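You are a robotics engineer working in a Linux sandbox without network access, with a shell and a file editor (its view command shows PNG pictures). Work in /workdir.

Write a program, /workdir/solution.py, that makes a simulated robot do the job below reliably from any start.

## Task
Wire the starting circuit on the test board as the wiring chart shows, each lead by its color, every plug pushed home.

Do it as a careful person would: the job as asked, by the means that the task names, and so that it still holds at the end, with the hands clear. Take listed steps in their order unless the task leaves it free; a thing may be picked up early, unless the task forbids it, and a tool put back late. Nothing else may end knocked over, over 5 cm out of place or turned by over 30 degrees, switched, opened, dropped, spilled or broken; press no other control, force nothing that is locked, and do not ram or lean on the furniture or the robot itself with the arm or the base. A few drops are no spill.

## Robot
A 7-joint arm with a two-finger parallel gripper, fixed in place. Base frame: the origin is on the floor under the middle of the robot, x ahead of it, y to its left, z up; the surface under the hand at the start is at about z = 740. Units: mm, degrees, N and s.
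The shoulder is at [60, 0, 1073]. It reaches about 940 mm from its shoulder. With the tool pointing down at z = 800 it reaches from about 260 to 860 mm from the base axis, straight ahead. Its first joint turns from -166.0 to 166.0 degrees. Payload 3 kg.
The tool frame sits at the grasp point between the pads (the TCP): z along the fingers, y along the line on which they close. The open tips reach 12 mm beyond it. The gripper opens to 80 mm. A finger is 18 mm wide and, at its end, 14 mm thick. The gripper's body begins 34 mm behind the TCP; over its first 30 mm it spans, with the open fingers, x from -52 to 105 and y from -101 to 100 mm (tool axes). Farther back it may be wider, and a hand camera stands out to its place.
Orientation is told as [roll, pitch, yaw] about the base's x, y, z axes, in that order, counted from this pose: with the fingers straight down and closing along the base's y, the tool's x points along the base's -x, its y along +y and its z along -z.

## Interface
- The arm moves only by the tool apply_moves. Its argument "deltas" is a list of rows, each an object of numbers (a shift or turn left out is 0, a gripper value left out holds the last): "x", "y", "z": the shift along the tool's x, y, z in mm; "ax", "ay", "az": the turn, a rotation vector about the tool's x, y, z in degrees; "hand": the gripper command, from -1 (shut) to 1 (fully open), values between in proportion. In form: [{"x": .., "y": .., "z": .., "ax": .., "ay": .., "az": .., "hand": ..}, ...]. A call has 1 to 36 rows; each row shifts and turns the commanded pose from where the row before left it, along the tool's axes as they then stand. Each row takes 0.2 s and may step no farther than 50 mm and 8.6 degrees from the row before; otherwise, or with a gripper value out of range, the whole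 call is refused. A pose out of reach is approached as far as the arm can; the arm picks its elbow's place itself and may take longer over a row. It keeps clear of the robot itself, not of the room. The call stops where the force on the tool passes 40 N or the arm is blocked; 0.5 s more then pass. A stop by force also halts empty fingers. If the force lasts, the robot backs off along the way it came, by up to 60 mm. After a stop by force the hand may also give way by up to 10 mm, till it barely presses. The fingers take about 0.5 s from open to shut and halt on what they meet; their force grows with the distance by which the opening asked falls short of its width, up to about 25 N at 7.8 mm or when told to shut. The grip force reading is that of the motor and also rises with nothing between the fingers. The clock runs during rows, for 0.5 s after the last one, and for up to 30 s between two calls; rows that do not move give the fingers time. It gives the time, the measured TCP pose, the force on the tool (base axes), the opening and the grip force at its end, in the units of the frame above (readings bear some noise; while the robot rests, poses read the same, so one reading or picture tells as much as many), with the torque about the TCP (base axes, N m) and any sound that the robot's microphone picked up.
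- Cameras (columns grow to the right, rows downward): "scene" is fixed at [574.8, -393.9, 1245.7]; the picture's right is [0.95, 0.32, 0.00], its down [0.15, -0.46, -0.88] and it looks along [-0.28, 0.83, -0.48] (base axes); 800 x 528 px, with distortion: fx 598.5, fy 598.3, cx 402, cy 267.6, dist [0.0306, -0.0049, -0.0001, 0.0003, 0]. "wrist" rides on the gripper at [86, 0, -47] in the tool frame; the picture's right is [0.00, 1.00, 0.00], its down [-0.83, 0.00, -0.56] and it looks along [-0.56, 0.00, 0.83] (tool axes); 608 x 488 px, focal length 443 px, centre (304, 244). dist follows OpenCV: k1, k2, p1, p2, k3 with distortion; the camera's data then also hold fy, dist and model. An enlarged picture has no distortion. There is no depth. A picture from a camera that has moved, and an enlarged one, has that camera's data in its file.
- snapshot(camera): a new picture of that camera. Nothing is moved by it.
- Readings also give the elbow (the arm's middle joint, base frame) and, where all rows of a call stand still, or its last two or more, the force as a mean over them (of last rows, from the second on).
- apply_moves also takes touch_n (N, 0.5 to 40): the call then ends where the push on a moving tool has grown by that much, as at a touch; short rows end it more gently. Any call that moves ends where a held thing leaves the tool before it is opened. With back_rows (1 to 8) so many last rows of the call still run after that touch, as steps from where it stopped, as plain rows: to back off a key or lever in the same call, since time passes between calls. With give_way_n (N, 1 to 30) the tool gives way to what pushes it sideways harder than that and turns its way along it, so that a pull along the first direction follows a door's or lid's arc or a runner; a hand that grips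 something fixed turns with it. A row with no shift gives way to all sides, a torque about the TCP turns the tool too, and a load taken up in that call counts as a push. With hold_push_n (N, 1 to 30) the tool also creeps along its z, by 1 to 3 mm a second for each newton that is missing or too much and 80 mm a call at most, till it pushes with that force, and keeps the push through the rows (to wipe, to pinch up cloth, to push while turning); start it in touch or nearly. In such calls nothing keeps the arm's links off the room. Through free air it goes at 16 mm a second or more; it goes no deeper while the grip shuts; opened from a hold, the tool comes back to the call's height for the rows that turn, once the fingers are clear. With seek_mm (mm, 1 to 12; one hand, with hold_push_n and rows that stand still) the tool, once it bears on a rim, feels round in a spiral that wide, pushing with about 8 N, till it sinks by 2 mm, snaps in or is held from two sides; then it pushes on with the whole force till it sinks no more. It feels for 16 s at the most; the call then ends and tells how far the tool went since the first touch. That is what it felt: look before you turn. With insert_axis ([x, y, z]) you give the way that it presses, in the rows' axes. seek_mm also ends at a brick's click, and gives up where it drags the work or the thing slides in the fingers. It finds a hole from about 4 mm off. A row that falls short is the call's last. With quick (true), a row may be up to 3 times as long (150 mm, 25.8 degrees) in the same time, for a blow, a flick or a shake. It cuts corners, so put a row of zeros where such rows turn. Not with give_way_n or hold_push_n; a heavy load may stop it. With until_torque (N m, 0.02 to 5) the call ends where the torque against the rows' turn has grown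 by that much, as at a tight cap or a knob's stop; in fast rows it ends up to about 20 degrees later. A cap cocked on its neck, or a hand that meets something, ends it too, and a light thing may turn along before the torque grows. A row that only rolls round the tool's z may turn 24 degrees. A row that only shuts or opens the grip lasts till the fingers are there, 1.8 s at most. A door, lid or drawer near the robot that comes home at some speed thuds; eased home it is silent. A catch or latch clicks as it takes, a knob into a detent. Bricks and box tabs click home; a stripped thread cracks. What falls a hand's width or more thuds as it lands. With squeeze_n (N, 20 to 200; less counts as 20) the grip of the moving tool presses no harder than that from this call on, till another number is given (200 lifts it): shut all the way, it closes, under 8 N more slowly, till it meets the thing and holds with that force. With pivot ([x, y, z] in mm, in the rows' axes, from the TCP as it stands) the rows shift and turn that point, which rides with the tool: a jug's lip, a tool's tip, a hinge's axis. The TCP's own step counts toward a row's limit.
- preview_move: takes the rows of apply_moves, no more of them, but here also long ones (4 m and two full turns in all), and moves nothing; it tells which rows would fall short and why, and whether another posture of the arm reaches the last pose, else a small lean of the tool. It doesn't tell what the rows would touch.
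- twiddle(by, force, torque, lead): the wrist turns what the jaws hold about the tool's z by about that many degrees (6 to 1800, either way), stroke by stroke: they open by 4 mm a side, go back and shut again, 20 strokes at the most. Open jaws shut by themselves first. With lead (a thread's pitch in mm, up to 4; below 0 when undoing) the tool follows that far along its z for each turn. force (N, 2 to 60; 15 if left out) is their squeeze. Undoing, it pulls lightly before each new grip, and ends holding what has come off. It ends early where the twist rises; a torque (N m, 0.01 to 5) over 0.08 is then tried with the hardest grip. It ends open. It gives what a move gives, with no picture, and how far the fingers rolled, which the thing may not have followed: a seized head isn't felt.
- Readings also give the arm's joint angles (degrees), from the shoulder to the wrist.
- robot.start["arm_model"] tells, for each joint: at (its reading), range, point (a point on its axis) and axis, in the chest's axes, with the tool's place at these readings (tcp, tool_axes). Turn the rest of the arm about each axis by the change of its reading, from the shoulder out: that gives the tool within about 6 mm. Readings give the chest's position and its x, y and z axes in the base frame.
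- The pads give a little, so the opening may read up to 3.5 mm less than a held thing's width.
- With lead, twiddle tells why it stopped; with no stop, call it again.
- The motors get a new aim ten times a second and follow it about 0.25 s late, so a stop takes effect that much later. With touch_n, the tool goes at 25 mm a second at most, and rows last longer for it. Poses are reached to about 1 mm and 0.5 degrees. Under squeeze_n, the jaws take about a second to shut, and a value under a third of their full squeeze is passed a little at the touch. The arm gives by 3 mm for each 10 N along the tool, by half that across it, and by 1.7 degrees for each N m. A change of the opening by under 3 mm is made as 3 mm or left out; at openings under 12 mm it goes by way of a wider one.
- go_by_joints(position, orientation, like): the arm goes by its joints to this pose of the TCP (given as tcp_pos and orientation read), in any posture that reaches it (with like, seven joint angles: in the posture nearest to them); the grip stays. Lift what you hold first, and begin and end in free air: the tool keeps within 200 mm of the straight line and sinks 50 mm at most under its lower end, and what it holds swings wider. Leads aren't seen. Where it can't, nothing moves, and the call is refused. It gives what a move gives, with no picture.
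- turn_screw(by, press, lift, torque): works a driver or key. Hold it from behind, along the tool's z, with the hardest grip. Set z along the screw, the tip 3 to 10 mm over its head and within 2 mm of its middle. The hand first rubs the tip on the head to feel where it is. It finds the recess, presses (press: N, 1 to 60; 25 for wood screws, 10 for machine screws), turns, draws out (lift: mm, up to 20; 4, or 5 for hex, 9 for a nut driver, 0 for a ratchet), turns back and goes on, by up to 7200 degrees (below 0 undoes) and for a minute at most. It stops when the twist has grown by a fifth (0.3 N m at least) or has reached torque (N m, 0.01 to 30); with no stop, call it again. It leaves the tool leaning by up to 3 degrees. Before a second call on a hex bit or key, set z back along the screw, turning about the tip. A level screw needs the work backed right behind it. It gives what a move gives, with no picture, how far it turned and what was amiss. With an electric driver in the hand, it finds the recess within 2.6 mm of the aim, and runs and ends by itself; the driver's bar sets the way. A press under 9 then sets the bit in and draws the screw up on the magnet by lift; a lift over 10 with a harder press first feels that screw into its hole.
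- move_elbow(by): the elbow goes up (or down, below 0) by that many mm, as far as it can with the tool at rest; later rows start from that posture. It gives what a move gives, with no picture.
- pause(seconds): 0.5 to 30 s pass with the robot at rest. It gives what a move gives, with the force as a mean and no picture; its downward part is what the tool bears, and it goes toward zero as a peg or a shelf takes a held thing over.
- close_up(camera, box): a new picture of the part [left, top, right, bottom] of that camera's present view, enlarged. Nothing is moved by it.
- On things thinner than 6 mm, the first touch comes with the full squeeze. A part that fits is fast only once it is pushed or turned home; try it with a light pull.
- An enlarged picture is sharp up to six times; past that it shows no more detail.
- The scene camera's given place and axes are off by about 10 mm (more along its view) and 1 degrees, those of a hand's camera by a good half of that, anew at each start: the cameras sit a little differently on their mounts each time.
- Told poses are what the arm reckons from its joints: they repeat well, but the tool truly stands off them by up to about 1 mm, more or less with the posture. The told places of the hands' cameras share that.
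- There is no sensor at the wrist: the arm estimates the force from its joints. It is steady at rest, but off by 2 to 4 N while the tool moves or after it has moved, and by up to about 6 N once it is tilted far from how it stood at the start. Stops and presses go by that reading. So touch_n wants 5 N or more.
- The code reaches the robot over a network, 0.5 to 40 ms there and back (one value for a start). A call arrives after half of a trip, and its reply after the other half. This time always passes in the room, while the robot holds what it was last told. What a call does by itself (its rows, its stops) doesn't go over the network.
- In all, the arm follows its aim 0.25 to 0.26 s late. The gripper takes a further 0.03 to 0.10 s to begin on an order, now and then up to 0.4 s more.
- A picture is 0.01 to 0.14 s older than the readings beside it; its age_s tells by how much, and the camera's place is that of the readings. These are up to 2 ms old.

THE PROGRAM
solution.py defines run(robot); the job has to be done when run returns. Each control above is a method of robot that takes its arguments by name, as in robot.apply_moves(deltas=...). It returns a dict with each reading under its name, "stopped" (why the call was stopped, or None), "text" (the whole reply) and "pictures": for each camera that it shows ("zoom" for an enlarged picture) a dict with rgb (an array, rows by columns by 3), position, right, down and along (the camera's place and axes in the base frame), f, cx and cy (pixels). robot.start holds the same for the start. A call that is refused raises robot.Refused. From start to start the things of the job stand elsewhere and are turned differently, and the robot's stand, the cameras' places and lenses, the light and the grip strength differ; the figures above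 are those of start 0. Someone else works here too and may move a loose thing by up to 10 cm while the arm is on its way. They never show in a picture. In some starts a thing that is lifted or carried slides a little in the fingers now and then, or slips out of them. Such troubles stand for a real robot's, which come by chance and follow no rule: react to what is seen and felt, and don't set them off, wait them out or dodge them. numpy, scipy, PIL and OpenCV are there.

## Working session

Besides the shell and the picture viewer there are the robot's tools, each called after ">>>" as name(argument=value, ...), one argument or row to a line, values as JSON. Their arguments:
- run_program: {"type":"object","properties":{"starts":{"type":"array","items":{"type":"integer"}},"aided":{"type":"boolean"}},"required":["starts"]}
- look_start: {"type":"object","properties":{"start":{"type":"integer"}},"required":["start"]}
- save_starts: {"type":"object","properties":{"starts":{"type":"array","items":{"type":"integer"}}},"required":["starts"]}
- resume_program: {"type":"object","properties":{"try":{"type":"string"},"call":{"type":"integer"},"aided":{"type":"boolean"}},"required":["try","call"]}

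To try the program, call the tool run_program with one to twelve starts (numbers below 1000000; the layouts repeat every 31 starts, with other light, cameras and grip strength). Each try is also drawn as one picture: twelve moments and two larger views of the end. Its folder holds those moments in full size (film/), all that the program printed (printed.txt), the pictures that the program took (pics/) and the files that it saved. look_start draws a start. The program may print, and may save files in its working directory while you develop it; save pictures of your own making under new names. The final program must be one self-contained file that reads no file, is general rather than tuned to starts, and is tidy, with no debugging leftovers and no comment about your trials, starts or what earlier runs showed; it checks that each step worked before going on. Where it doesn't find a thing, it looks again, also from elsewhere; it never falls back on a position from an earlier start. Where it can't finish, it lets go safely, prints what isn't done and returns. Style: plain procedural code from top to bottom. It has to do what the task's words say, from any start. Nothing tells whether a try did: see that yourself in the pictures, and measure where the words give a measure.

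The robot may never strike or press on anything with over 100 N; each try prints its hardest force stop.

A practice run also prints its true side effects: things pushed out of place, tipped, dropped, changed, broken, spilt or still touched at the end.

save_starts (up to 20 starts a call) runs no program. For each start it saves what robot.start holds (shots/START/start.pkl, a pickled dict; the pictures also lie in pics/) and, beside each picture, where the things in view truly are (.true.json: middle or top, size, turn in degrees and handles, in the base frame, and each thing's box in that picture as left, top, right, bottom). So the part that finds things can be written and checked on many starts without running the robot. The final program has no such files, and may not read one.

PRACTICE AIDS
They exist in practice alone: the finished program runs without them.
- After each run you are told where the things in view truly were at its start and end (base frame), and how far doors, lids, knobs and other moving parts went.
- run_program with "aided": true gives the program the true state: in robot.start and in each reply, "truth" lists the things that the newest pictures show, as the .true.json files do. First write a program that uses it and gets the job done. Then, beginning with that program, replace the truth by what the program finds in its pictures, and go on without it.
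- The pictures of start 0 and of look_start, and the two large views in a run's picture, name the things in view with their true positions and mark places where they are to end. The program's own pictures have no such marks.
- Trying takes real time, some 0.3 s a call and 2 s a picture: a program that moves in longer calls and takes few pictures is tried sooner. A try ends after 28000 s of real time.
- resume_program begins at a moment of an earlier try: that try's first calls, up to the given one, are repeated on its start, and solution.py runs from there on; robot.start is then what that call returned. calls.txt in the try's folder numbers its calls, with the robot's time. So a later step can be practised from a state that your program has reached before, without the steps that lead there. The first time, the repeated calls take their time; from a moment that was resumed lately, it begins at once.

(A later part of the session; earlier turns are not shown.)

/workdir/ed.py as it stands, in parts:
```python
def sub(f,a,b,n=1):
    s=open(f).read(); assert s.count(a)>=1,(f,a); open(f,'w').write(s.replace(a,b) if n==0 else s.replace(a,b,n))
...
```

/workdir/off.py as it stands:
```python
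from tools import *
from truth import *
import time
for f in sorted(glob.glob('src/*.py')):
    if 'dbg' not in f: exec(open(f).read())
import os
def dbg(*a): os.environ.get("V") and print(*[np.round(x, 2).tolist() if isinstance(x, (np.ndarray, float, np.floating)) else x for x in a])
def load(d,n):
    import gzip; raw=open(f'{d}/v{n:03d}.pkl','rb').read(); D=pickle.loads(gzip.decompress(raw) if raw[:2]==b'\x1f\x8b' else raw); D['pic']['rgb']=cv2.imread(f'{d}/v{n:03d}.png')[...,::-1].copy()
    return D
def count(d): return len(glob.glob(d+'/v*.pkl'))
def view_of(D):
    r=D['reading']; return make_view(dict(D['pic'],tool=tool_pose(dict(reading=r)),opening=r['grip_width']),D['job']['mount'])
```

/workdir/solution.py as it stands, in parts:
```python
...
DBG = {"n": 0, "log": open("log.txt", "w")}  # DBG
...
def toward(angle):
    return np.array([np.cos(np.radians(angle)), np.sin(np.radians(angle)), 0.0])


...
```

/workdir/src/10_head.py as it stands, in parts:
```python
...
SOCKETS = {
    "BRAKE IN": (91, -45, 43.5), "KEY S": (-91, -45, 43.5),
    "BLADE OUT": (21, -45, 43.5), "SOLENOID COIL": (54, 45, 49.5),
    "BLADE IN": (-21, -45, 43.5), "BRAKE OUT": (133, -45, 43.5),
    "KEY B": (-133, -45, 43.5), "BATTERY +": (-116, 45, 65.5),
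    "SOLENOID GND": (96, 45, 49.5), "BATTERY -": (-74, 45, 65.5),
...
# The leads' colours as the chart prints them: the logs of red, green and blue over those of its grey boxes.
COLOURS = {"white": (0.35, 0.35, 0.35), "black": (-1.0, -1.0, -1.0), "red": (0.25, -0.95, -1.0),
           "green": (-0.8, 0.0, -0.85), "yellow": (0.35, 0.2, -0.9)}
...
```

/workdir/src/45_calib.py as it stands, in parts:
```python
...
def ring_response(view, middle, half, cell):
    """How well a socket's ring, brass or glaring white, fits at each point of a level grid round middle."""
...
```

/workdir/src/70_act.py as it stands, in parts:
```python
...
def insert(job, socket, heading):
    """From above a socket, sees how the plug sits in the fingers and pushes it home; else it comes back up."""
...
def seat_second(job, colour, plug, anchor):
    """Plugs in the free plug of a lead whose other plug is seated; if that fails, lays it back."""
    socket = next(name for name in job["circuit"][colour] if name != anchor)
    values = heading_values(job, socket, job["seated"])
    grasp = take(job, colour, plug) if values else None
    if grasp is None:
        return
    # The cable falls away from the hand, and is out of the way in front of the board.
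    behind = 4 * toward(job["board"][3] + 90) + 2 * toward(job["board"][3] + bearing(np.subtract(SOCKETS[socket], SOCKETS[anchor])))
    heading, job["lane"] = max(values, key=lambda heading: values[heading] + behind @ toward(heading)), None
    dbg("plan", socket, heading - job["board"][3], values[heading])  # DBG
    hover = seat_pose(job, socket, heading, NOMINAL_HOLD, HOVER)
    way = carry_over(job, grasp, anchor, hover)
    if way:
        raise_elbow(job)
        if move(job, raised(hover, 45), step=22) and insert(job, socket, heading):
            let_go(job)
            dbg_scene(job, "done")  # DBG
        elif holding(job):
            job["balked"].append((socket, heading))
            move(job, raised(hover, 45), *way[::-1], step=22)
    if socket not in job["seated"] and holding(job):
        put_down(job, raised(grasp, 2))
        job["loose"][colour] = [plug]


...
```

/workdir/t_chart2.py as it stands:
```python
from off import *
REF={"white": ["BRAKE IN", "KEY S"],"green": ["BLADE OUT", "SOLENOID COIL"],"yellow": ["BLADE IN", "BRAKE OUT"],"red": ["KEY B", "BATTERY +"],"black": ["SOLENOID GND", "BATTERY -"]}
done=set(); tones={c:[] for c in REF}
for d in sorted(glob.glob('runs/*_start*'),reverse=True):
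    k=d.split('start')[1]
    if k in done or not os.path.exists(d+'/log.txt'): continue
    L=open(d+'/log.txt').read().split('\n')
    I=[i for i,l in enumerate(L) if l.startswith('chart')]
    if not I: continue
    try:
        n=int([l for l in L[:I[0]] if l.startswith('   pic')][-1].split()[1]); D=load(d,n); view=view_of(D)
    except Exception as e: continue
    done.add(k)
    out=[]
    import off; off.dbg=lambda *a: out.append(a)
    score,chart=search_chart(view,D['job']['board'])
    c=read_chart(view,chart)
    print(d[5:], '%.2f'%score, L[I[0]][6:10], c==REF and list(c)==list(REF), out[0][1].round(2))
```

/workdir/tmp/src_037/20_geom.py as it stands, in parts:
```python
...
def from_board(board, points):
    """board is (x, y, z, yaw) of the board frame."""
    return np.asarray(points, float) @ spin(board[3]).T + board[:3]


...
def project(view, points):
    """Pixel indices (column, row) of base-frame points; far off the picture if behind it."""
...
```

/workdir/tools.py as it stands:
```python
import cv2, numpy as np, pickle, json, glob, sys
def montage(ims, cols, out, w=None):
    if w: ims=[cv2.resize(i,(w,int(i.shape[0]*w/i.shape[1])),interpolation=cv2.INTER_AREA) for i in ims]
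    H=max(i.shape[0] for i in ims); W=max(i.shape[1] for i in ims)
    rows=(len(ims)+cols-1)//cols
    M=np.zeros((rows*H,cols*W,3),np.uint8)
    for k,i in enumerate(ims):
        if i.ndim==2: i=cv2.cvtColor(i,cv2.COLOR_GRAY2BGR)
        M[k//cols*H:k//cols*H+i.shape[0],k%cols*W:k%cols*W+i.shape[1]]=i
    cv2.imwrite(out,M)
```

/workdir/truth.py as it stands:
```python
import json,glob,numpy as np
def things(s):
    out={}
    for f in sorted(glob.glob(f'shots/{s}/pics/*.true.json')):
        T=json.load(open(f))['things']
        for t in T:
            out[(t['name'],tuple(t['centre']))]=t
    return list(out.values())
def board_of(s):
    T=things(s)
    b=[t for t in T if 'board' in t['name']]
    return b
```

```bash
cd /workdir && cat > tmp/e1.py <<'EOF'
import sys; sys.path.insert(0,'.')
from ed import *
sub('src/10_head.py','(0.35, 0.35, 0.35)','(0.25, 0.25, 0.25)')
sub('src/70_act.py','''    heading, job["lane"] = max(''','''    if socket == "KEY S": behind = 8 * toward(job["board"][3] + 45)  # DBG
    heading, job["lane"] = max(''')
EOF
python tmp/e1.py; python t_chart2.py | awk '{print $4}' | sort | uniq -c; cat src/*.py > solution.py; cat sc.py lg.sh
```

```text
     32 True
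from tools import *
d=[d for d in sorted(glob.glob(f"runs/*_start{sys.argv[1]}")) if glob.glob(d+"/s*.jpg")][-1]
fs=sorted(glob.glob(d+'/s*.jpg'))
if len(sys.argv)>4: fs=[fs[i-1] for i in eval(sys.argv[4]) if i<=len(fs)]
montage([cv2.imread(f) for f in fs],int(sys.argv[2]),'tmp/m1.png',w=int(sys.argv[3]))
#!/bin/bash
# lg.sh START : condensed log of the latest run of that start
d=$(ls -d runs/*_start$1 | tail -1)
grep -v -e '   pic' -e '   plug' -e '   scene' -e '^rings' $d/log.txt | grep -v -E '   mv .*\] *(snap)? *$' | cut -c1-${2:-170}
```

>>> run_program(
  starts=[54,57,59,32,55,56],
)

```text
start 54: the program ran to its end; ended at 1296 s after 880 calls; force stops 0; side effects: none; picture: runs/038_start54/film.png
truly, at the start (base frame, mm): red jumper lead middle [251.0, 503.0, 743.0]; red bullet plug middle [142.0, 466.0, 746.0], turned -81.0 degrees; red bullet plug middle [149.0, 423.0, 746.0], turned -81.0 degrees; white jumper lead middle [818.0, 154.0, 743.0]; white bullet plug middle [728.0, 64.0, 746.0], turned -35.0 degrees; white bullet plug middle [764.0, 39.0, 746.0], turned -35.0 degrees; yellow jumper lead middle [339.0, 518.0, 743.0]; yellow bullet plug middle [245.0, 431.0, 746.0], turned -38.0 degrees; yellow bullet plug middle [280.0, 404.0, 746.0], turned -38.0 degrees; green jumper lead middle [143.0, 606.0, 743.0]; green bullet plug middle [54.0, 514.0, 746.0], turned -34.0 degrees; green bullet plug middle [90.0, 490.0, 746.0], turned -34.0 degrees; black jumper lead middle [597.0, 136.0, 743.0]; black bullet plug middle [471.0, 126.0, 746.0], turned -59.0 degrees; black bullet plug middle [494.0, 88.0, 746.0], turned -59.0 degrees; wiring chart middle [676.0, 456.0, 873.0], turned -47.0 degrees
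truly, at the end (base frame, mm): red jumper lead middle [345.0, 447.0, 844.0]; red bullet plug middle [424.0, 433.0, 813.0], turned 0.0 degrees; red bullet plug middle [349.0, 381.0, 791.0], turned 155.0 degrees; white jumper lead middle [476.0, 319.0, 807.0]; white bullet plug middle [378.0, 351.0, 791.0], turned -89.0 degrees; white bullet plug middle [507.0, 223.0, 791.0], turned -24.0 degrees; yellow jumper lead middle [436.0, 215.0, 815.0]; yellow bullet plug middle [537.0, 193.0, 791.0], turned -25.0 degrees; yellow bullet plug middle [428.0, 302.0, 791.0], turned -140.0 degrees; green jumper lead middle [491.0, 227.0, 815.0]; green bullet plug middle [545.0, 313.0, 797.0], turned -9.0 degrees; green bullet plug middle [457.0, 272.0, 791.0], turned 145.0 degrees; black jumper lead middle [465.0, 350.0, 822.0]; black bullet plug middle [574.0, 283.0, 797.0], turned -118.0 degrees; black bullet plug middle [454.0, 403.0, 813.0], turned -10.0 degrees; wiring chart middle [676.0, 456.0, 873.0], turned -47.0 degrees
All five leads are wired and every plug is home.

start 57: the program ran to its end; ended at 988 s after 671 calls; force stops 0; side effects: none; picture: runs/038_start57/film.png
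truly, at the start (base frame, mm): red jumper lead middle [166.0, 466.0, 743.0]; red bullet plug middle [70.0, 382.0, 746.0], turned -39.0 degrees; red bullet plug middle [105.0, 355.0, 746.0], turned -39.0 degrees; white jumper lead middle [563.0, 84.0, 743.0]; white bullet plug middle [475.0, -9.0, 746.0], turned -33.0 degrees; white bullet plug middle [512.0, -33.0, 746.0], turned -34.0 degrees; yellow jumper lead middle [227.0, 419.0, 748.0]; yellow bullet plug middle [156.0, 314.0, 746.0], turned -21.0 degrees; yellow bullet plug middle [197.0, 299.0, 746.0], turned -21.0 degrees; green jumper lead middle [26.0, 654.0, 743.0]; green bullet plug middle [-12.0, 532.0, 746.0], turned -7.0 degrees; green bullet plug middle [32.0, 527.0, 746.0], turned -7.0 degrees; black jumper lead middle [578.0, 149.0, 744.0]; black bullet plug middle [459.0, 102.0, 746.0], turned -59.0 degrees; black bullet plug middle [482.0, 65.0, 746.0], turned -59.0 degrees
truly, at the end (base frame, mm): red jumper lead middle [329.0, 331.0, 842.0]; red bullet plug middle [354.0, 433.0, 813.0], turned -20.0 degrees; red bullet plug middle [278.0, 381.0, 791.0], turned 154.0 degrees; white jumper lead middle [397.0, 335.0, 833.0]; white bullet plug middle [308.0, 351.0, 791.0], turned -89.0 degrees; white bullet plug middle [436.0, 223.0, 791.0], turned -24.0 degrees; yellow jumper lead middle [415.0, 286.0, 823.0]; yellow bullet plug middle [466.0, 193.0, 791.0], turned 28.0 degrees; yellow bullet plug middle [357.0, 302.0, 791.0], turned -140.0 degrees; green jumper lead middle [371.0, 307.0, 801.0]; green bullet plug middle [387.0, 272.0, 791.0], turned 54.0 degrees; green bullet plug middle [474.0, 313.0, 797.0], turned 75.0 degrees; black jumper lead middle [398.0, 318.0, 851.0]; black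 bullet plug middle [384.0, 403.0, 813.0], turned -4.0 degrees; black bullet plug middle [504.0, 283.0, 797.0], turned 70.0 degrees; wiring chart middle [625.0, 432.0, 873.0], turned -52.0 degrees
All five leads are wired and every plug is home.

start 59: the program ran to its end; ended at 1245 s after 836 calls; force stops 0; side effects: none; picture: runs/038_start59/film.png
truly, at the start (base frame, mm): red jumper lead middle [197.0, 497.0, 743.0]; red bullet plug middle [125.0, 395.0, 746.0], turned -31.0 degrees; red bullet plug middle [163.0, 373.0, 746.0], turned -31.0 degrees; white jumper lead middle [762.0, 227.0, 743.0]; white bullet plug middle [665.0, 145.0, 746.0], turned -40.0 degrees; white bullet plug middle [699.0, 117.0, 746.0], turned -40.0 degrees; yellow jumper lead middle [335.0, 564.0, 743.0]; yellow bullet plug middle [230.0, 492.0, 746.0], turned -45.0 degrees; yellow bullet plug middle [261.0, 460.0, 746.0], turned -45.0 degrees; green jumper lead middle [122.0, 707.0, 743.0]; green bullet plug middle [83.0, 585.0, 746.0], turned -8.0 degrees; green bullet plug middle [127.0, 579.0, 746.0], turned -8.0 degrees; black jumper lead middle [550.0, 159.0, 743.0]; black bullet plug middle [422.0, 172.0, 746.0], turned -73.0 degrees; black bullet plug middle [435.0, 130.0, 746.0], turned -73.0 degrees
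truly, at the end (base frame, mm): red jumper lead middle [354.0, 381.0, 894.0]; red bullet plug middle [389.0, 468.0, 813.0], turned -55.0 degrees; red bullet plug middle [313.0, 417.0, 791.0], turned 154.0 degrees; white jumper lead middle [378.0, 312.0, 796.0]; white bullet plug middle [343.0, 387.0, 791.0], turned 1.0 degrees; white bullet plug middle [472.0, 258.0, 791.0], turned -25.0 degrees; yellow jumper lead middle [399.0, 266.0, 825.0]; yellow bullet plug middle [501.0, 228.0, 791.0], turned -14.0 degrees; yellow bullet plug middle [393.0, 337.0, 791.0], turned 130.0 degrees; green jumper lead middle [405.0, 352.0, 823.0]; green bullet plug middle [509.0, 348.0, 797.0], turned 125.0 degrees; green bullet plug middle [422.0, 308.0, 791.0], turned -35.0 degrees; black jumper lead middle [443.0, 339.0, 852.0]; black bullet plug middle [419.0, 439.0, 813.0], turned 135.0 degrees; black bullet plug middle [539.0, 318.0, 797.0], turned 125.0 degrees; wiring chart middle [570.0, 627.0, 873.0], turned -35.0 degrees
All five leads are wired and every plug is home.

start 32: the program ran to its end; ended at 1532 s after 1046 calls; force stops 0; side effects: none; picture: runs/038_start32/film.png
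truly, at the start (base frame, mm): red jumper lead middle [425.0, -129.0, 743.0]; red bullet plug middle [351.0, -25.0, 746.0], turned -135.0 degrees; red bullet plug middle [320.0, -56.0, 746.0], turned -135.0 degrees; white jumper lead middle [159.0, -682.0, 743.0]; white bullet plug middle [110.0, -564.0, 746.0], turned -148.0 degrees; white bullet plug middle [73.0, -588.0, 746.0], turned -148.0 degrees; yellow jumper lead middle [389.0, -221.0, 787.0]; yellow bullet plug middle [332.0, -123.0, 746.0], turned -139.0 degrees; yellow bullet plug middle [299.0, -152.0, 746.0], turned -139.0 degrees; green jumper lead middle [789.0, -41.0, 743.0]; green bullet plug middle [667.0, -5.0, 746.0], turned -97.0 degrees; green bullet plug middle [662.0, -48.0, 746.0], turned -97.0 degrees; black jumper lead middle [82.0, -471.0, 743.0]; black bullet plug middle [68.0, -344.0, 746.0], turned -164.0 degrees; black bullet plug middle [26.0, -357.0, 746.0], turned -164.0 degrees
truly, at the end (base frame, mm): red jumper lead middle [334.0, -256.0, 869.0]; red bullet plug middle [433.0, -283.0, 813.0], turned -135.0 degrees; red bullet plug middle [381.0, -207.0, 790.0], turned 65.0 degrees; white jumper lead middle [312.0, -330.0, 808.0]; white bullet plug middle [351.0, -237.0, 791.0], turned -110.0 degrees; white bullet plug middle [223.0, -366.0, 791.0], turned 165.0 degrees; yellow jumper lead middle [267.0, -344.0, 822.0]; yellow bullet plug middle [302.0, -287.0, 791.0], turned -50.0 degrees; yellow bullet plug middle [193.0, -395.0, 791.0], turned 161.0 degrees; green jumper lead middle [253.0, -393.0, 817.0]; green bullet plug middle [312.0, -403.0, 797.0], turned -120.0 degrees; green bullet plug middle [272.0, -316.0, 791.0], turned -124.0 degrees; black jumper lead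 middle [342.0, -329.0, 818.0]; black bullet plug middle [403.0, -313.0, 813.0], turned -120.0 degrees; black bullet plug middle [282.0, -432.0, 799.0], turned -180.0 degrees; wiring chart middle [516.0, -564.0, 873.0], turned -151.0 degrees
All five leads are wired and every plug is home.

start 55: the program ran to its end; ended at 1019 s after 700 calls; force stops 0; side effects: none; picture: runs/038_start55/film.png
truly, at the start (base frame, mm): red jumper lead middle [147.0, 574.0, 743.0]; red bullet plug middle [40.0, 504.0, 746.0], turned -47.0 degrees; red bullet plug middle [71.0, 472.0, 746.0], turned -47.0 degrees; white jumper lead middle [612.0, 179.0, 743.0]; white bullet plug middle [529.0, 83.0, 746.0], turned -31.0 degrees; white bullet plug middle [566.0, 60.0, 746.0], turned -31.0 degrees; yellow jumper lead middle [220.0, 471.0, 743.0]; yellow bullet plug middle [158.0, 380.0, 746.0], turned -49.0 degrees; yellow bullet plug middle [187.0, 347.0, 746.0], turned -49.0 degrees; green jumper lead middle [130.0, 653.0, 743.0]; green bullet plug middle [8.0, 616.0, 746.0], turned -63.0 degrees; green bullet plug middle [28.0, 576.0, 746.0], turned -63.0 degrees; black jumper lead middle [509.0, 204.0, 743.0]; black bullet plug middle [389.0, 160.0, 746.0], turned -60.0 degrees; black bullet plug middle [412.0, 122.0, 746.0], turned -60.0 degrees; wiring chart middle [634.0, 539.0, 873.0], turned -61.0 degrees
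truly, at the end (base frame, mm): red jumper lead middle [326.0, 405.0, 868.0]; red bullet plug middle [354.0, 504.0, 813.0], turned -46.0 degrees; red bullet plug middle [278.0, 452.0, 791.0], turned 154.0 degrees; white jumper lead middle [332.0, 350.0, 798.0]; white bullet plug middle [436.0, 293.0, 791.0], turned -25.0 degrees; white bullet plug middle [308.0, 422.0, 791.0], turned -179.0 degrees; yellow jumper lead middle [349.0, 303.0, 845.0]; yellow bullet plug middle [357.0, 373.0, 791.0], turned -50.0 degrees; yellow bullet plug middle [466.0, 264.0, 791.0], turned -23.0 degrees; green jumper lead middle [399.0, 312.0, 807.0]; green bullet plug middle [387.0, 343.0, 791.0], turned 55.0 degrees; green bullet plug middle [474.0, 383.0, 797.0], turned 154.0 degrees; black jumper lead middle [443.0, 359.0, 846.0]; black bullet plug middle [383.0, 473.0, 813.0], turned 60.0 degrees; black bullet plug middle [503.0, 354.0, 797.0], turned 159.0 degrees; wiring chart middle [634.0, 539.0, 873.0], turned -61.0 degrees
All five leads are wired and every plug is home.

start 56: the program ran to its end; ended at 67 s after 49 calls; force stops 0; side effects: none; picture: runs/038_start56/film.png
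truly, at the start (base frame, mm): red jumper lead middle [207.0, 564.0, 743.0]; red bullet plug middle [106.0, 485.0, 746.0], turned -42.0 degrees; red bullet plug middle [139.0, 455.0, 746.0], turned -42.0 degrees; white jumper lead middle [521.0, 98.0, 743.0]; white bullet plug middle [398.0, 56.0, 746.0], turned -49.0 degrees; white bullet plug middle [426.0, 23.0, 746.0], turned -49.0 degrees; yellow jumper lead middle [222.0, 413.0, 743.0]; yellow bullet plug middle [130.0, 335.0, 746.0], turned -53.0 degrees; yellow bullet plug middle [157.0, 300.0, 746.0], turned -53.0 degrees; green jumper lead middle [83.0, 496.0, 743.0]; green bullet plug middle [73.0, 419.0, 746.0], turned -54.0 degrees; green bullet plug middle [99.0, 383.0, 746.0], turned -54.0 degrees; black jumper lead middle [645.0, 216.0, 743.0]; black bullet plug middle [574.0, 153.0, 746.0], turned -26.0 degrees; black bullet plug middle [614.0, 133.0, 746.0], turned -26.0 degrees
truly, at the end (base frame, mm): red jumper lead middle [207.0, 564.0, 743.0]; red bullet plug middle [106.0, 485.0, 746.0], turned -42.0 degrees; red bullet plug middle [139.0, 455.0, 746.0], turned -42.0 degrees; white jumper lead middle [521.0, 98.0, 743.0]; white bullet plug middle [398.0, 56.0, 746.0], turned -49.0 degrees; white bullet plug middle [426.0, 23.0, 746.0], turned -49.0 degrees; yellow jumper lead middle [222.0, 413.0, 743.0]; yellow bullet plug middle [130.0, 335.0, 746.0], turned -53.0 degrees; yellow bullet plug middle [157.0, 300.0, 746.0], turned -53.0 degrees; green jumper lead middle [83.0, 496.0, 743.0]; green bullet plug middle [73.0, 419.0, 746.0], turned -54.0 degrees; green bullet plug middle [99.0, 383.0, 746.0], turned -54.0 degrees; black jumper lead middle [645.0, 216.0, 743.0]; black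 bullet plug middle [574.0, 153.0, 746.0], turned -26.0 degrees; black bullet plug middle [614.0, 133.0, 746.0], turned -26.0 degrees; wiring chart middle [664.0, 456.0, 873.0], turned -60.0 degrees
Nothing is wired: the board or the chart was not found.
```

```bash
cd /workdir && python res.py 038; grep -v "   mv" runs/038_start56/log.txt | cut -c1-200; echo; grep -E "^check|pressed|from above" runs/038_start32/log.txt | cut -c1-400
```

```text
 32  W!+1 W!+0 GA G!+0 Gs Gs Gs GNU[pop]!+0 G........ Gs? Gs[F] G!+0 YA Y!+0 Y!+0 R!+1 R!+0 Bjr+noA B..jr+noA B..jr+0 B.!+0 C OK
 54  WA W!+1 W!+0[F][hook][F][hook] G!+1 Gs G..!+0 YA Y!+1 Y!+0 R!+2 R!+1 BA Bjr+noA BA B!+0 Bs Bm B!+0 C OK
 55  W!+1 W!+1 G!+0 Gs[F] G!+0 YA Y!+0 Y.!+1 R!+0 R!+0 BA B.!+1 B..jr+2 C OK
 56  Nothing is wired: the board or the chart was not found.
 57  W!+1 W!+0[F][hook][F][hook] G.jr+0 G..!+0 YA Y.!+1 Y!+1 R!+0 R!+0 BA B!+1 B!+1 C OK
 59  WA W!+1 W!+0 GA Gjr+1 G.jr+0 YA Y!+1 Ys[F] Y!+0 R!+1 R.jr+0 BA Bjr+0 B........ Bjr+0 C OK
   pic 1
board 0.78 [400.0, 310.0, 740.0, -45.0]
   pic 2
   pic 3
board 0.41 [275.0, 500.0, 740.0, -78.0]
   pic 4
board 0.41 [-190.0, 295.0, 740.0, 27.0]
   pic 5
board 0.75 [400.0, 310.0, 740.0, -45.0]
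   pic 6
   pic 7
board 0.61 [415.0, 290.0, 740.0, -45.0]
   pic 8

check 0.2 {'KEY S': '0.81 0.3', 'BRAKE IN': '0.83 0.0', 'BLADE OUT': '0.85 0.0', 'SOLENOID COIL': '0.84 0.4', 'BRAKE OUT': '0.83 0.0', 'BLADE IN': '0.88 0.3', 'KEY B': '0.80 -0.2', 'BATTERY +': '0.85 0.3', 'SOLENOID GND': '0.73 -0.2', 'BATTERY -': '0.80 0.2'}
```

```bash
cd /workdir && cat > tmp/t1.py <<'EOF'
import sys; sys.path.insert(0,'.')
from off import *
d='runs/038_start56'
ims=[]
for n in (1,2,6,8):
    D=load(d,n); v=view_of(D); im=v['rgb'][...,::-1].copy()
    if 'board' in D['job']:
        for p in project(v,from_board(D['job']['board'],list(SOCKETS.values()))): cv2.circle(im,tuple(int(x) for x in p),2,(255,0,255),-1)
        print(n,[ '%.2f'%ring_response(v,from_board(D['job']['board'],p),20,0.5).max() for p in SOCKETS.values()])
    ims.append(im)
montage(ims,2,'tmp/m1.png',w=800)
EOF
python tmp/t1.py
```

```text
2 ['0.79', '0.79', '0.69', '0.79', '0.71', '0.77', '0.79', '0.80', '0.78', '0.79']
6 ['0.77', '0.78', '0.71', '0.77', '0.71', '0.78', '0.78', '0.78', '0.79', '0.78']
8 ['0.79', '0.78', '0.12', '0.78', '0.70', '0.13', '0.79', '0.77', '0.27', '0.79']
```

View /workdir/tmp/m1.png

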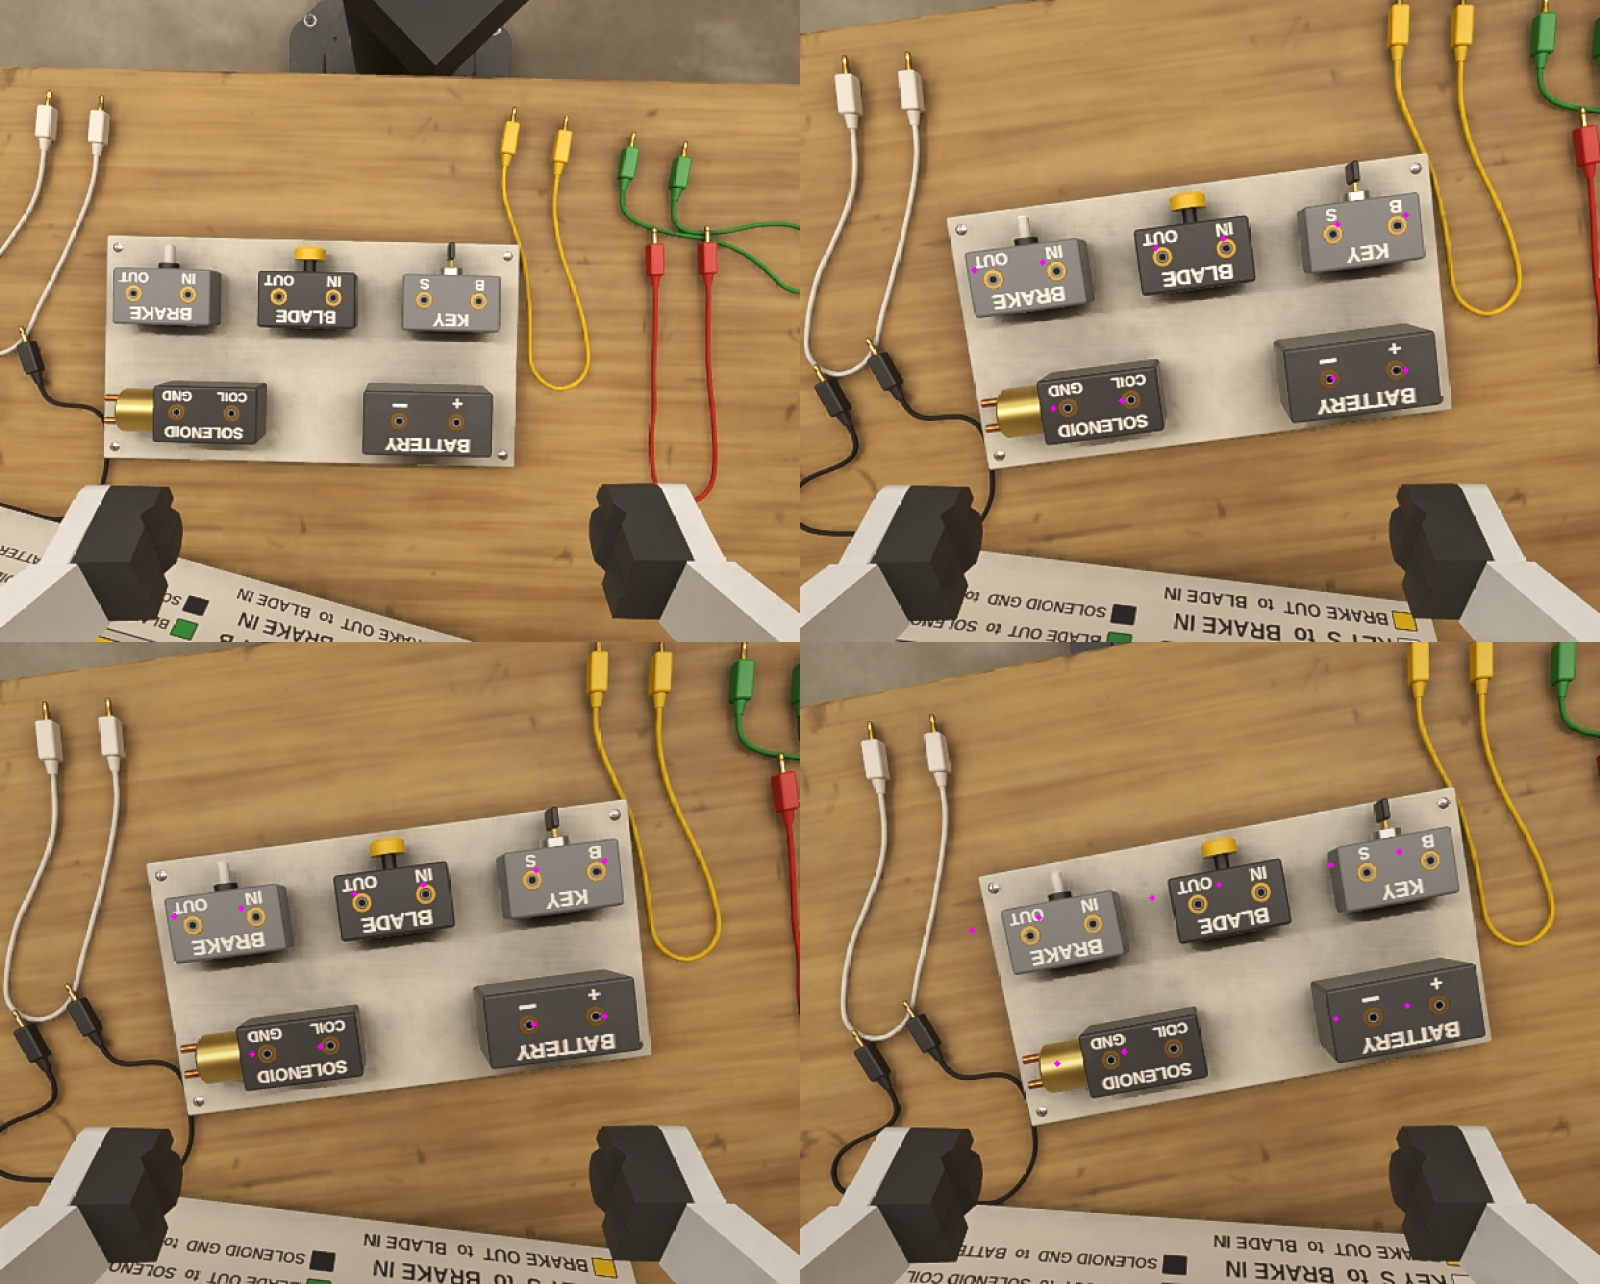

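```bash
cd /workdir && cat > tmp/t1.py <<'EOF'
import glob,re,numpy as np
M={}
for d in sorted(glob.glob('runs/*_start*')):
    try: L=[l for l in open(d+'/log.txt') if l.startswith('rings')]
    except: continue
    if len(L)>=6: M[d.split('start')[1]]=eval(L[-1][L[-1].rindex('['):])
A=np.array(list(M.values())); print(len(A)); print(A.std(0).round(2)); print(A.min(0)); print(A.max(0)); print(np.sort(A[:,2]))
EOF
python tmp/t1.py; grep -n "zoom SOLENOID GND" runs/038_start32/log.txt; awk '/== wire black/{c++} c>=3' runs/038_start32/log.txt | grep -v -e "   pic" -e "   plug" | cut -c1-190 | grep -A45 "^hold" | head -120
```

```text
37
[3.63 3.8  6.49 0.36 0.34 0.29]
[ -7.82  -9.16 -14.36  -0.88  -0.45  -0.56]
[ 7.84  5.66 14.23  0.54  0.94  0.74]
[-14.36 -13.3  -10.24  -9.02  -8.43  -6.21  -4.86  -3.88  -3.64  -3.43
  -3.3   -3.24  -2.81  -1.74  -1.19  -1.01  -0.9   -0.7   -0.56  -0.49
   0.08   0.91   2.03   2.42   2.87   2.97   3.12   3.15   4.86   5.23
   5.43   5.85   8.33   9.67  10.45  11.85  14.23]
1209:   zoom SOLENOID GND -140 111
1234:   zoom SOLENOID GND -90 122
1258:   zoom SOLENOID GND -40 133
1283:   zoom SOLENOID GND 30 144
1307:   zoom SOLENOID GND 100 155
hold 0.949999988079071 [21.7, -0.4, -9.5, 0.0] low 0.949999988079071 [21.7, -0.4, -9.5, 0.0]
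   scene 17 hover SOLENOID GND
   mv t=1374.0 n=3 [102.3, 51.8, 87.3] sw 147 tilt -41 F [-0.2, -0.1, -1.1] w 11.0 [-92, 38, 26, 107, 0, 76, -156]  
   mv t=1374.8 n=1 [102.3, 51.8, 87.5] sw 147 tilt -41 F [-0.1, 0.2, -1.2] w 11.0 [-92, 38, 26, 107, 0, 76, -156]  
   mv t=1376.1 n=4 [101.9, 52.5, 85.2] sw 148 tilt -41 F [-0.5, 1.2, 10.8] w 11.0 [-92, 38, 26, 106, 0, 77, -156]  
   step 0.01 0.05 4.3
probe [0.02, 0.74, 13.95] asked 4.3   [-0.5, 1.2, 10.8]
   mv t=1377.0 n=2 [102.1, 52.3, 85.3] sw 148 tilt -41 F [0.8, -0.8, 0.0] w 11.0 [-92, 38, 26, 107, 0, 77, -156]  
   mv t=1377.7 n=1 [102.1, 52.0, 87.7] sw 148 tilt -41 F [0.9, -1.0, -0.4] w 11.0 [-92, 38, 26, 107, 0, 77, -156]  
   mv t=1378.4 n=1 [100.6, 49.7, 88.0] sw 147 tilt -41 F [1.3, -1.8, -0.8] w 11.0 [-92, 37, 26, 108, 0, 76, -156]  
   mv t=1379.1 n=1 [100.6, 50.8, 87.7] sw 147 tilt -41 F [0.4, -1.6, -0.7] w 11.0 [-92, 37, 26, 108, 0, 76, -156]  
   mv t=1380.4 n=4 [101.7, 51.5, 85.2] sw 148 tilt -41 F [-1.9, 0.3, 11.5] w 11.0 [-92, 38, 26, 107, 0, 77, -156]  
   step -0.89 0.05 4.05
probe [-0.89, 0.15, 13.95] asked 4.05   [-1.9, 0.3, 11.5]
   mv t=1381.3 n=2 [100.5, 51.3, 85.3] sw 148 tilt -41 F [-0.5, -1.1, 0.5] w 11.0 [-92, 38, 26, 107, 0, 76, -156]  
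   mv t=1382.0 n=1 [100.4, 51.2, 87.3] sw 148 tilt -41 F [-0.5, -1.2, -0.3] w 11.0 [-92, 37, 26, 107, 0, 76, -156]  
   mv t=1382.7 n=1 [104.5, 53.0, 87.6] sw 147 tilt -41 F [-0.4, -0.9, -0.7] w 11.0 [-92, 38, 26, 106, 0, 77, -156]  
   mv t=1383.6 n=1 [104.0, 53.7, 88.6] sw 148 tilt -41 F [-0.7, -0.8, -1.7] w 11.0 [-93, 38, 27, 106, -1, 77, -155]  
   mv t=1384.3 n=1 [102.9, 53.4, 87.1] sw 148 tilt -41 F [-0.7, -0.7, -1.9] w 11.0 [-93, 38, 27, 107, -1, 77, -155]  
   mv t=1385.4 n=3 [104.3, 54.5, 82.3] sw 148 tilt -41 F [0.0, -2.3, 0.3] w 11.0 [-93, 39, 27, 106, -1, 76, -155]  
   step 3.11 2.95 4.05
   mv t=1386.5 n=3 [104.3, 54.2, 78.1] sw 148 tilt -41 F [0.6, -3.7, 1.1] w 11.0 [-93, 39, 27, 106, -1, 76, -155]  
   step 2.91 7.15 8.45
   mv t=1387.6 n=3 [104.5, 54.2, 76.5] sw 147 tilt -41 F [-0.4, -1.7, 8.6] w 11.0 [-93, 40, 26, 106, -1, 76, -155]  
   step 3.01 8.75 12.85
   mv t=1388.3 n=1 [104.7, 54.2, 75.9] sw 147 tilt -41 F [-1.6, -2.5, 11.8] w 11.0 [-93, 40, 26, 106, -1, 76, -155]  
   step 3.11 9.35 14.65
   mv t=1389.2 n=2 [105.1, 54.7, 74.0] sw 147 tilt -41 F [-1.4, 0.9, 10.0] w 11.0 [-93, 40, 26, 106, -1, 76, -155]  
   step 3.81 11.25 15.45
   mv t=1390.3 n=3 [104.7, 54.2, 73.6] sw 147 tilt -41 F [-0.8, -7.4, 12.8] w 11.0 [-93, 40, 26, 106, -1, 75, -155]  
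   step 3.11 11.65 17.55
   mv t=1391.6 n=4 [106.2, 55.4, 72.3] sw 148 tilt -42 F [-4.0, 4.7, 14.1] w 11.0 [-93, 41, 26, 105, -1, 76, -156]  
   step 5.11 12.95 18.15
   mv t=1393.1 n=5 [104.8, 54.0, 72.5] sw 147 tilt -41 F [-2.4, -9.3, 15.0] w 11.0 [-93, 40, 26, 106, -1, 75, -156]  
   step 3.11 12.75 19.65
   mv t=1394.2 n=3 [104.9, 54.2, 72.2] sw 147 tilt -41 F [-2.5, -2.1, 15.0] w 11.0 [-93, 40, 26, 106, -1, 76, -156]  
   step 3.31 13.05 19.65
probe [3.31, -0.15, 0.95] asked 19.65           [-2.5, -2.1, 15.0]
   mv t=1395.3 n=3 [104.8, 54.0, 72.6] sw 147 tilt -41 F [-0.8, -5.8, -2.0] w 11.0 [-93, 40, 26, 106, -1, 75, -156]  
   mv t=1396.6 n=4 [105.0, 54.2, 72.3] sw 147 tilt -41 F [-2.4, -2.1, 14.4] w 11.0 [-93, 40, 26, 106, -1, 76, -156]  
   mv t=1399.1 n=10 [105.5, 54.7, 71.7] sw 148 tilt -41 F [-2.1, -1.2, 17.2] w 11.0 [-92, 40, 26, 106, -1, 75, -156] snap 
   mv t=1400.0 n=2 [105.2, 54.3, 72.0] sw 147 tilt -40 F [-0.6, -3.8, 3.1] w 11.0 [-93, 40, 26, 107, -1, 75, -156]  
regrip 0.6
   mv t=1401.8 n=6 [105.5, 54.7, 71.6] sw 148 tilt -41 F [-2.6, -0.2, 22.6] w 11.0 [-92, 40, 26, 106, -1, 76, -156]  
   mv t=1402.8 n=3 [105.3, 54.4, 72.0] sw 147 tilt -41 F [-0.6, -4.1, 2.8] w 11.0 [-92, 40, 26, 106, -1, 75, -156]  
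further 0.4             snap   
--
hold 0.9700000286102295 [18.46, -0.1, -9.5, 0.0] low 0.9700000286102295 [18.46, -0.1, -9.5, 0.0]
   scene 18 hover BATTERY -
   mv t=1466.9 n=3 [-77.2, 53.7, 100.3] sw 188 tilt -41 F [-1.1, -1.7, -0.3] w 11.2 [-70, 36, 33, 109, -22, 83, -174]  
   mv t=1467.6 n=1 [-76.1, 53.7, 100.4] sw 188 tilt -41 F [-0.6, -1.5, -0.5] w 11.2 [-70, 36, 33, 109, -22, 83, -174]  
   mv t=1468.9 n=4 [-76.3, 53.7, 98.8] sw 188 tilt -41 F [-3.8, 1.2, 14.7] w 11.2 [-69, 37, 33, 109, -22, 84, -174]  
   step -0.46 -0.79 4.3
probe [-0.46, -0.17, 14.79] asked 4.3   [-3.8, 1.2, 14.7]
   mv t=1469.8 n=2 [-76.3, 53.6, 98.9] sw 188 tilt -41 F [-0.8, -1.7, 0.3] w 11.2 [-70, 36, 33, 109, -22, 83, -174]  
   mv t=1470.5 n=1 [-76.3, 53.5, 100.2] sw 188 tilt -41 F [-0.9, -2.5, -0.5] w 11.2 [-70, 36, 33, 109, -22, 83, -174]  
   mv t=1471.3 n=1 [-75.8, 51.8, 100.4] sw 188 tilt -41 F [-0.4, -2.8, -0.6] w 11.2 [-70, 36, 33, 110, -22, 83, -174]  
   mv t=1472.4 n=3 [-76.2, 51.7, 96.2] sw 188 tilt -41 F [-1.3, -0.5, 1.6] w 11.2 [-70, 37, 33, 109, -22, 83, -173]  
   step -2.46 1.81 3.21
   mv t=1473.5 n=3 [-76.0, 51.3, 92.0] sw 188 tilt -41 F [-1.1, -0.6, 1.2] w 11.2 [-70, 37, 32, 109, -22, 82, -173]  
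   step -2.86 6.01 7.31
   mv t=1474.6 n=3 [-76.1, 51.6, 89.8] sw 188 tilt -41 F [-2.9, 0.9, 9.9] w 11.2 [-69, 37, 32, 109, -23, 83, -173]  
   step -2.55 8.21 11.71
   mv t=1475.5 n=2 [-76.5, 53.4, 88.5] sw 188 tilt -42 F [-6.6, 4.0, 14.1] w 11.2 [-69, 38, 32, 108, -23, 83, -173]  
   step -0.75 9.51 14.11
   mv t=1476.4 n=2 [-76.7, 53.7, 86.5] sw 187 tilt -42 F [-10.9, 8.3, 14.5] w 11.2 [-69, 39, 32, 108, -23, 83, -173]  
   step -0.35 11.51 15.61
   mv t=1477.5 n=3 [-76.5, 53.7, 84.8] sw 188 tilt -41 F [-1.5, 0.7, 12.4] w 11.2 [-69, 38, 32, 109, -23, 82, -173] snap 
   step -0.47 13.21 17.81
probe [-0.48, 0.05, 0.79] asked 17.81       snap [-1.5, 0.7, 12.4]
   mv t=1478.4 n=2 [-76.4, 53.5, 84.8] sw 188 tilt -41 F [3.8, -3.7, -1.6] w 11.2 [-69, 38, 32, 109, -23, 82, -173]  
   mv t=1480.1 n=6 [-76.5, 53.7, 84.8] sw 188 tilt -41 F [-1.2, 0.3, 19.5] w 11.2 [-69, 38, 32, 109, -23, 82, -173]  
   mv t=1481.2 n=3 [-76.4, 53.6, 84.8] sw 188 tilt -41 F [2.1, -2.6, -0.8] w 11.2 [-69, 38, 32, 109, -23, 82, -173]  
further 0.0       snap   
   mv t=1482.1 n=1 [-76.4, 52.5, 85.5] sw 188 tilt -41 F [-0.9, -1.7, -1.7] w 23.2 [-69, 38, 32, 109, -23, 82, -174]  
   mv t=1491.5 n=19 [-97.7, 131.5, 275.0] sw 187 tilt -20 F [0.6, -0.2, -1.6] w 23.2 [-74, 19, 39, 104, -14, 82, -180]  
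   scene 19 done
   mv t=1492.3 n=1 [-97.4, 131.6, 275.0] sw 187 tilt -20 F [0.2, -0.1, -1.3] w 23.2 [-74, 19, 39, 104, -14, 82, -180]  
   mv t=1493.5 n=0 [-97.0, 132.0, 274.7] sw 187 tilt -20 F [0.1, -0.8, -0.6] w 23.2 [-56, 16, 18, 104, -8, 81, -185]  
   mv t=1501.2 n=36 [-90.2, -63.8, 247.4] sw -49 tilt -8 F [0.7, -1.1, 1.0] w 79.8 [-77, -40, 45, 162, 30, 46, 23]  
   mv t=1502.2 n=2 [-90.2, -75.2, 245.6] sw -62 tilt -8 F [1.5, -2.2, 0.3] w 79.8 [-79, -43, 48, 163, 32, 49, 35]  
   mv t=1502.9 n=1 [-89.2, -74.9, 245.6] sw -61 tilt -8 F [1.4, -2.6, 0.2] w 79.8 [-79, -43, 47, 163, 32, 49, 34]  
   zoom KEY S -140 103
   zoom BRAKE IN -140 104
   zoom BLADE OUT -140 105
   zoom SOLENOID COIL -140 106
   zoom BRAKE OUT -140 107
   zoom BLADE IN -140 108
   zoom KEY B -140 109
   zoom BATTERY + -140 110
   zoom SOLENOID GND -140 111
   zoom BATTERY - -140 112
   mv t=1505.0 n=1 [-89.2, -74.9, 245.6] sw -61 tilt -8 F [1.3, -2.5, 0.0] w 79.8 [-79, -43, 47, 163, 32, 49, 34]  
```

```bash
cd /workdir && cat > tmp/t1.py <<'EOF'
import sys; sys.path.insert(0,'.')
from off import *
d='runs/038_start32'
ims=[]
for n in (111,122,133,144,155,106):
    D=load(d,n); v=view_of(D); im=v['rgb'][...,::-1].copy()
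    im=np.clip(255*(im/255.)**0.6,0,255).astype(np.uint8)
    name='SOLENOID GND' if n!=106 else 'SOLENOID COIL'
    foot=from_board(D['job']['board'],SOCKETS[name])
    for p in project(v,foot+np.array([[0,0,0],[0,0,26]])): cv2.circle(im,tuple(int(x) for x in p),3,(255,0,255),-1)
    ims.append(im)
montage(ims,3,'tmp/m1.png',w=600)
EOF
python tmp/t1.py; ls runs/038_start32 | grep -v -E '^[vs][0-9]'; grep -h "SOLENOID\|solenoid" runs/038_start32/printed.txt | head
```

```text
calls.txt
film
film.png
log.txt
pics
printed.txt
solution.py
```

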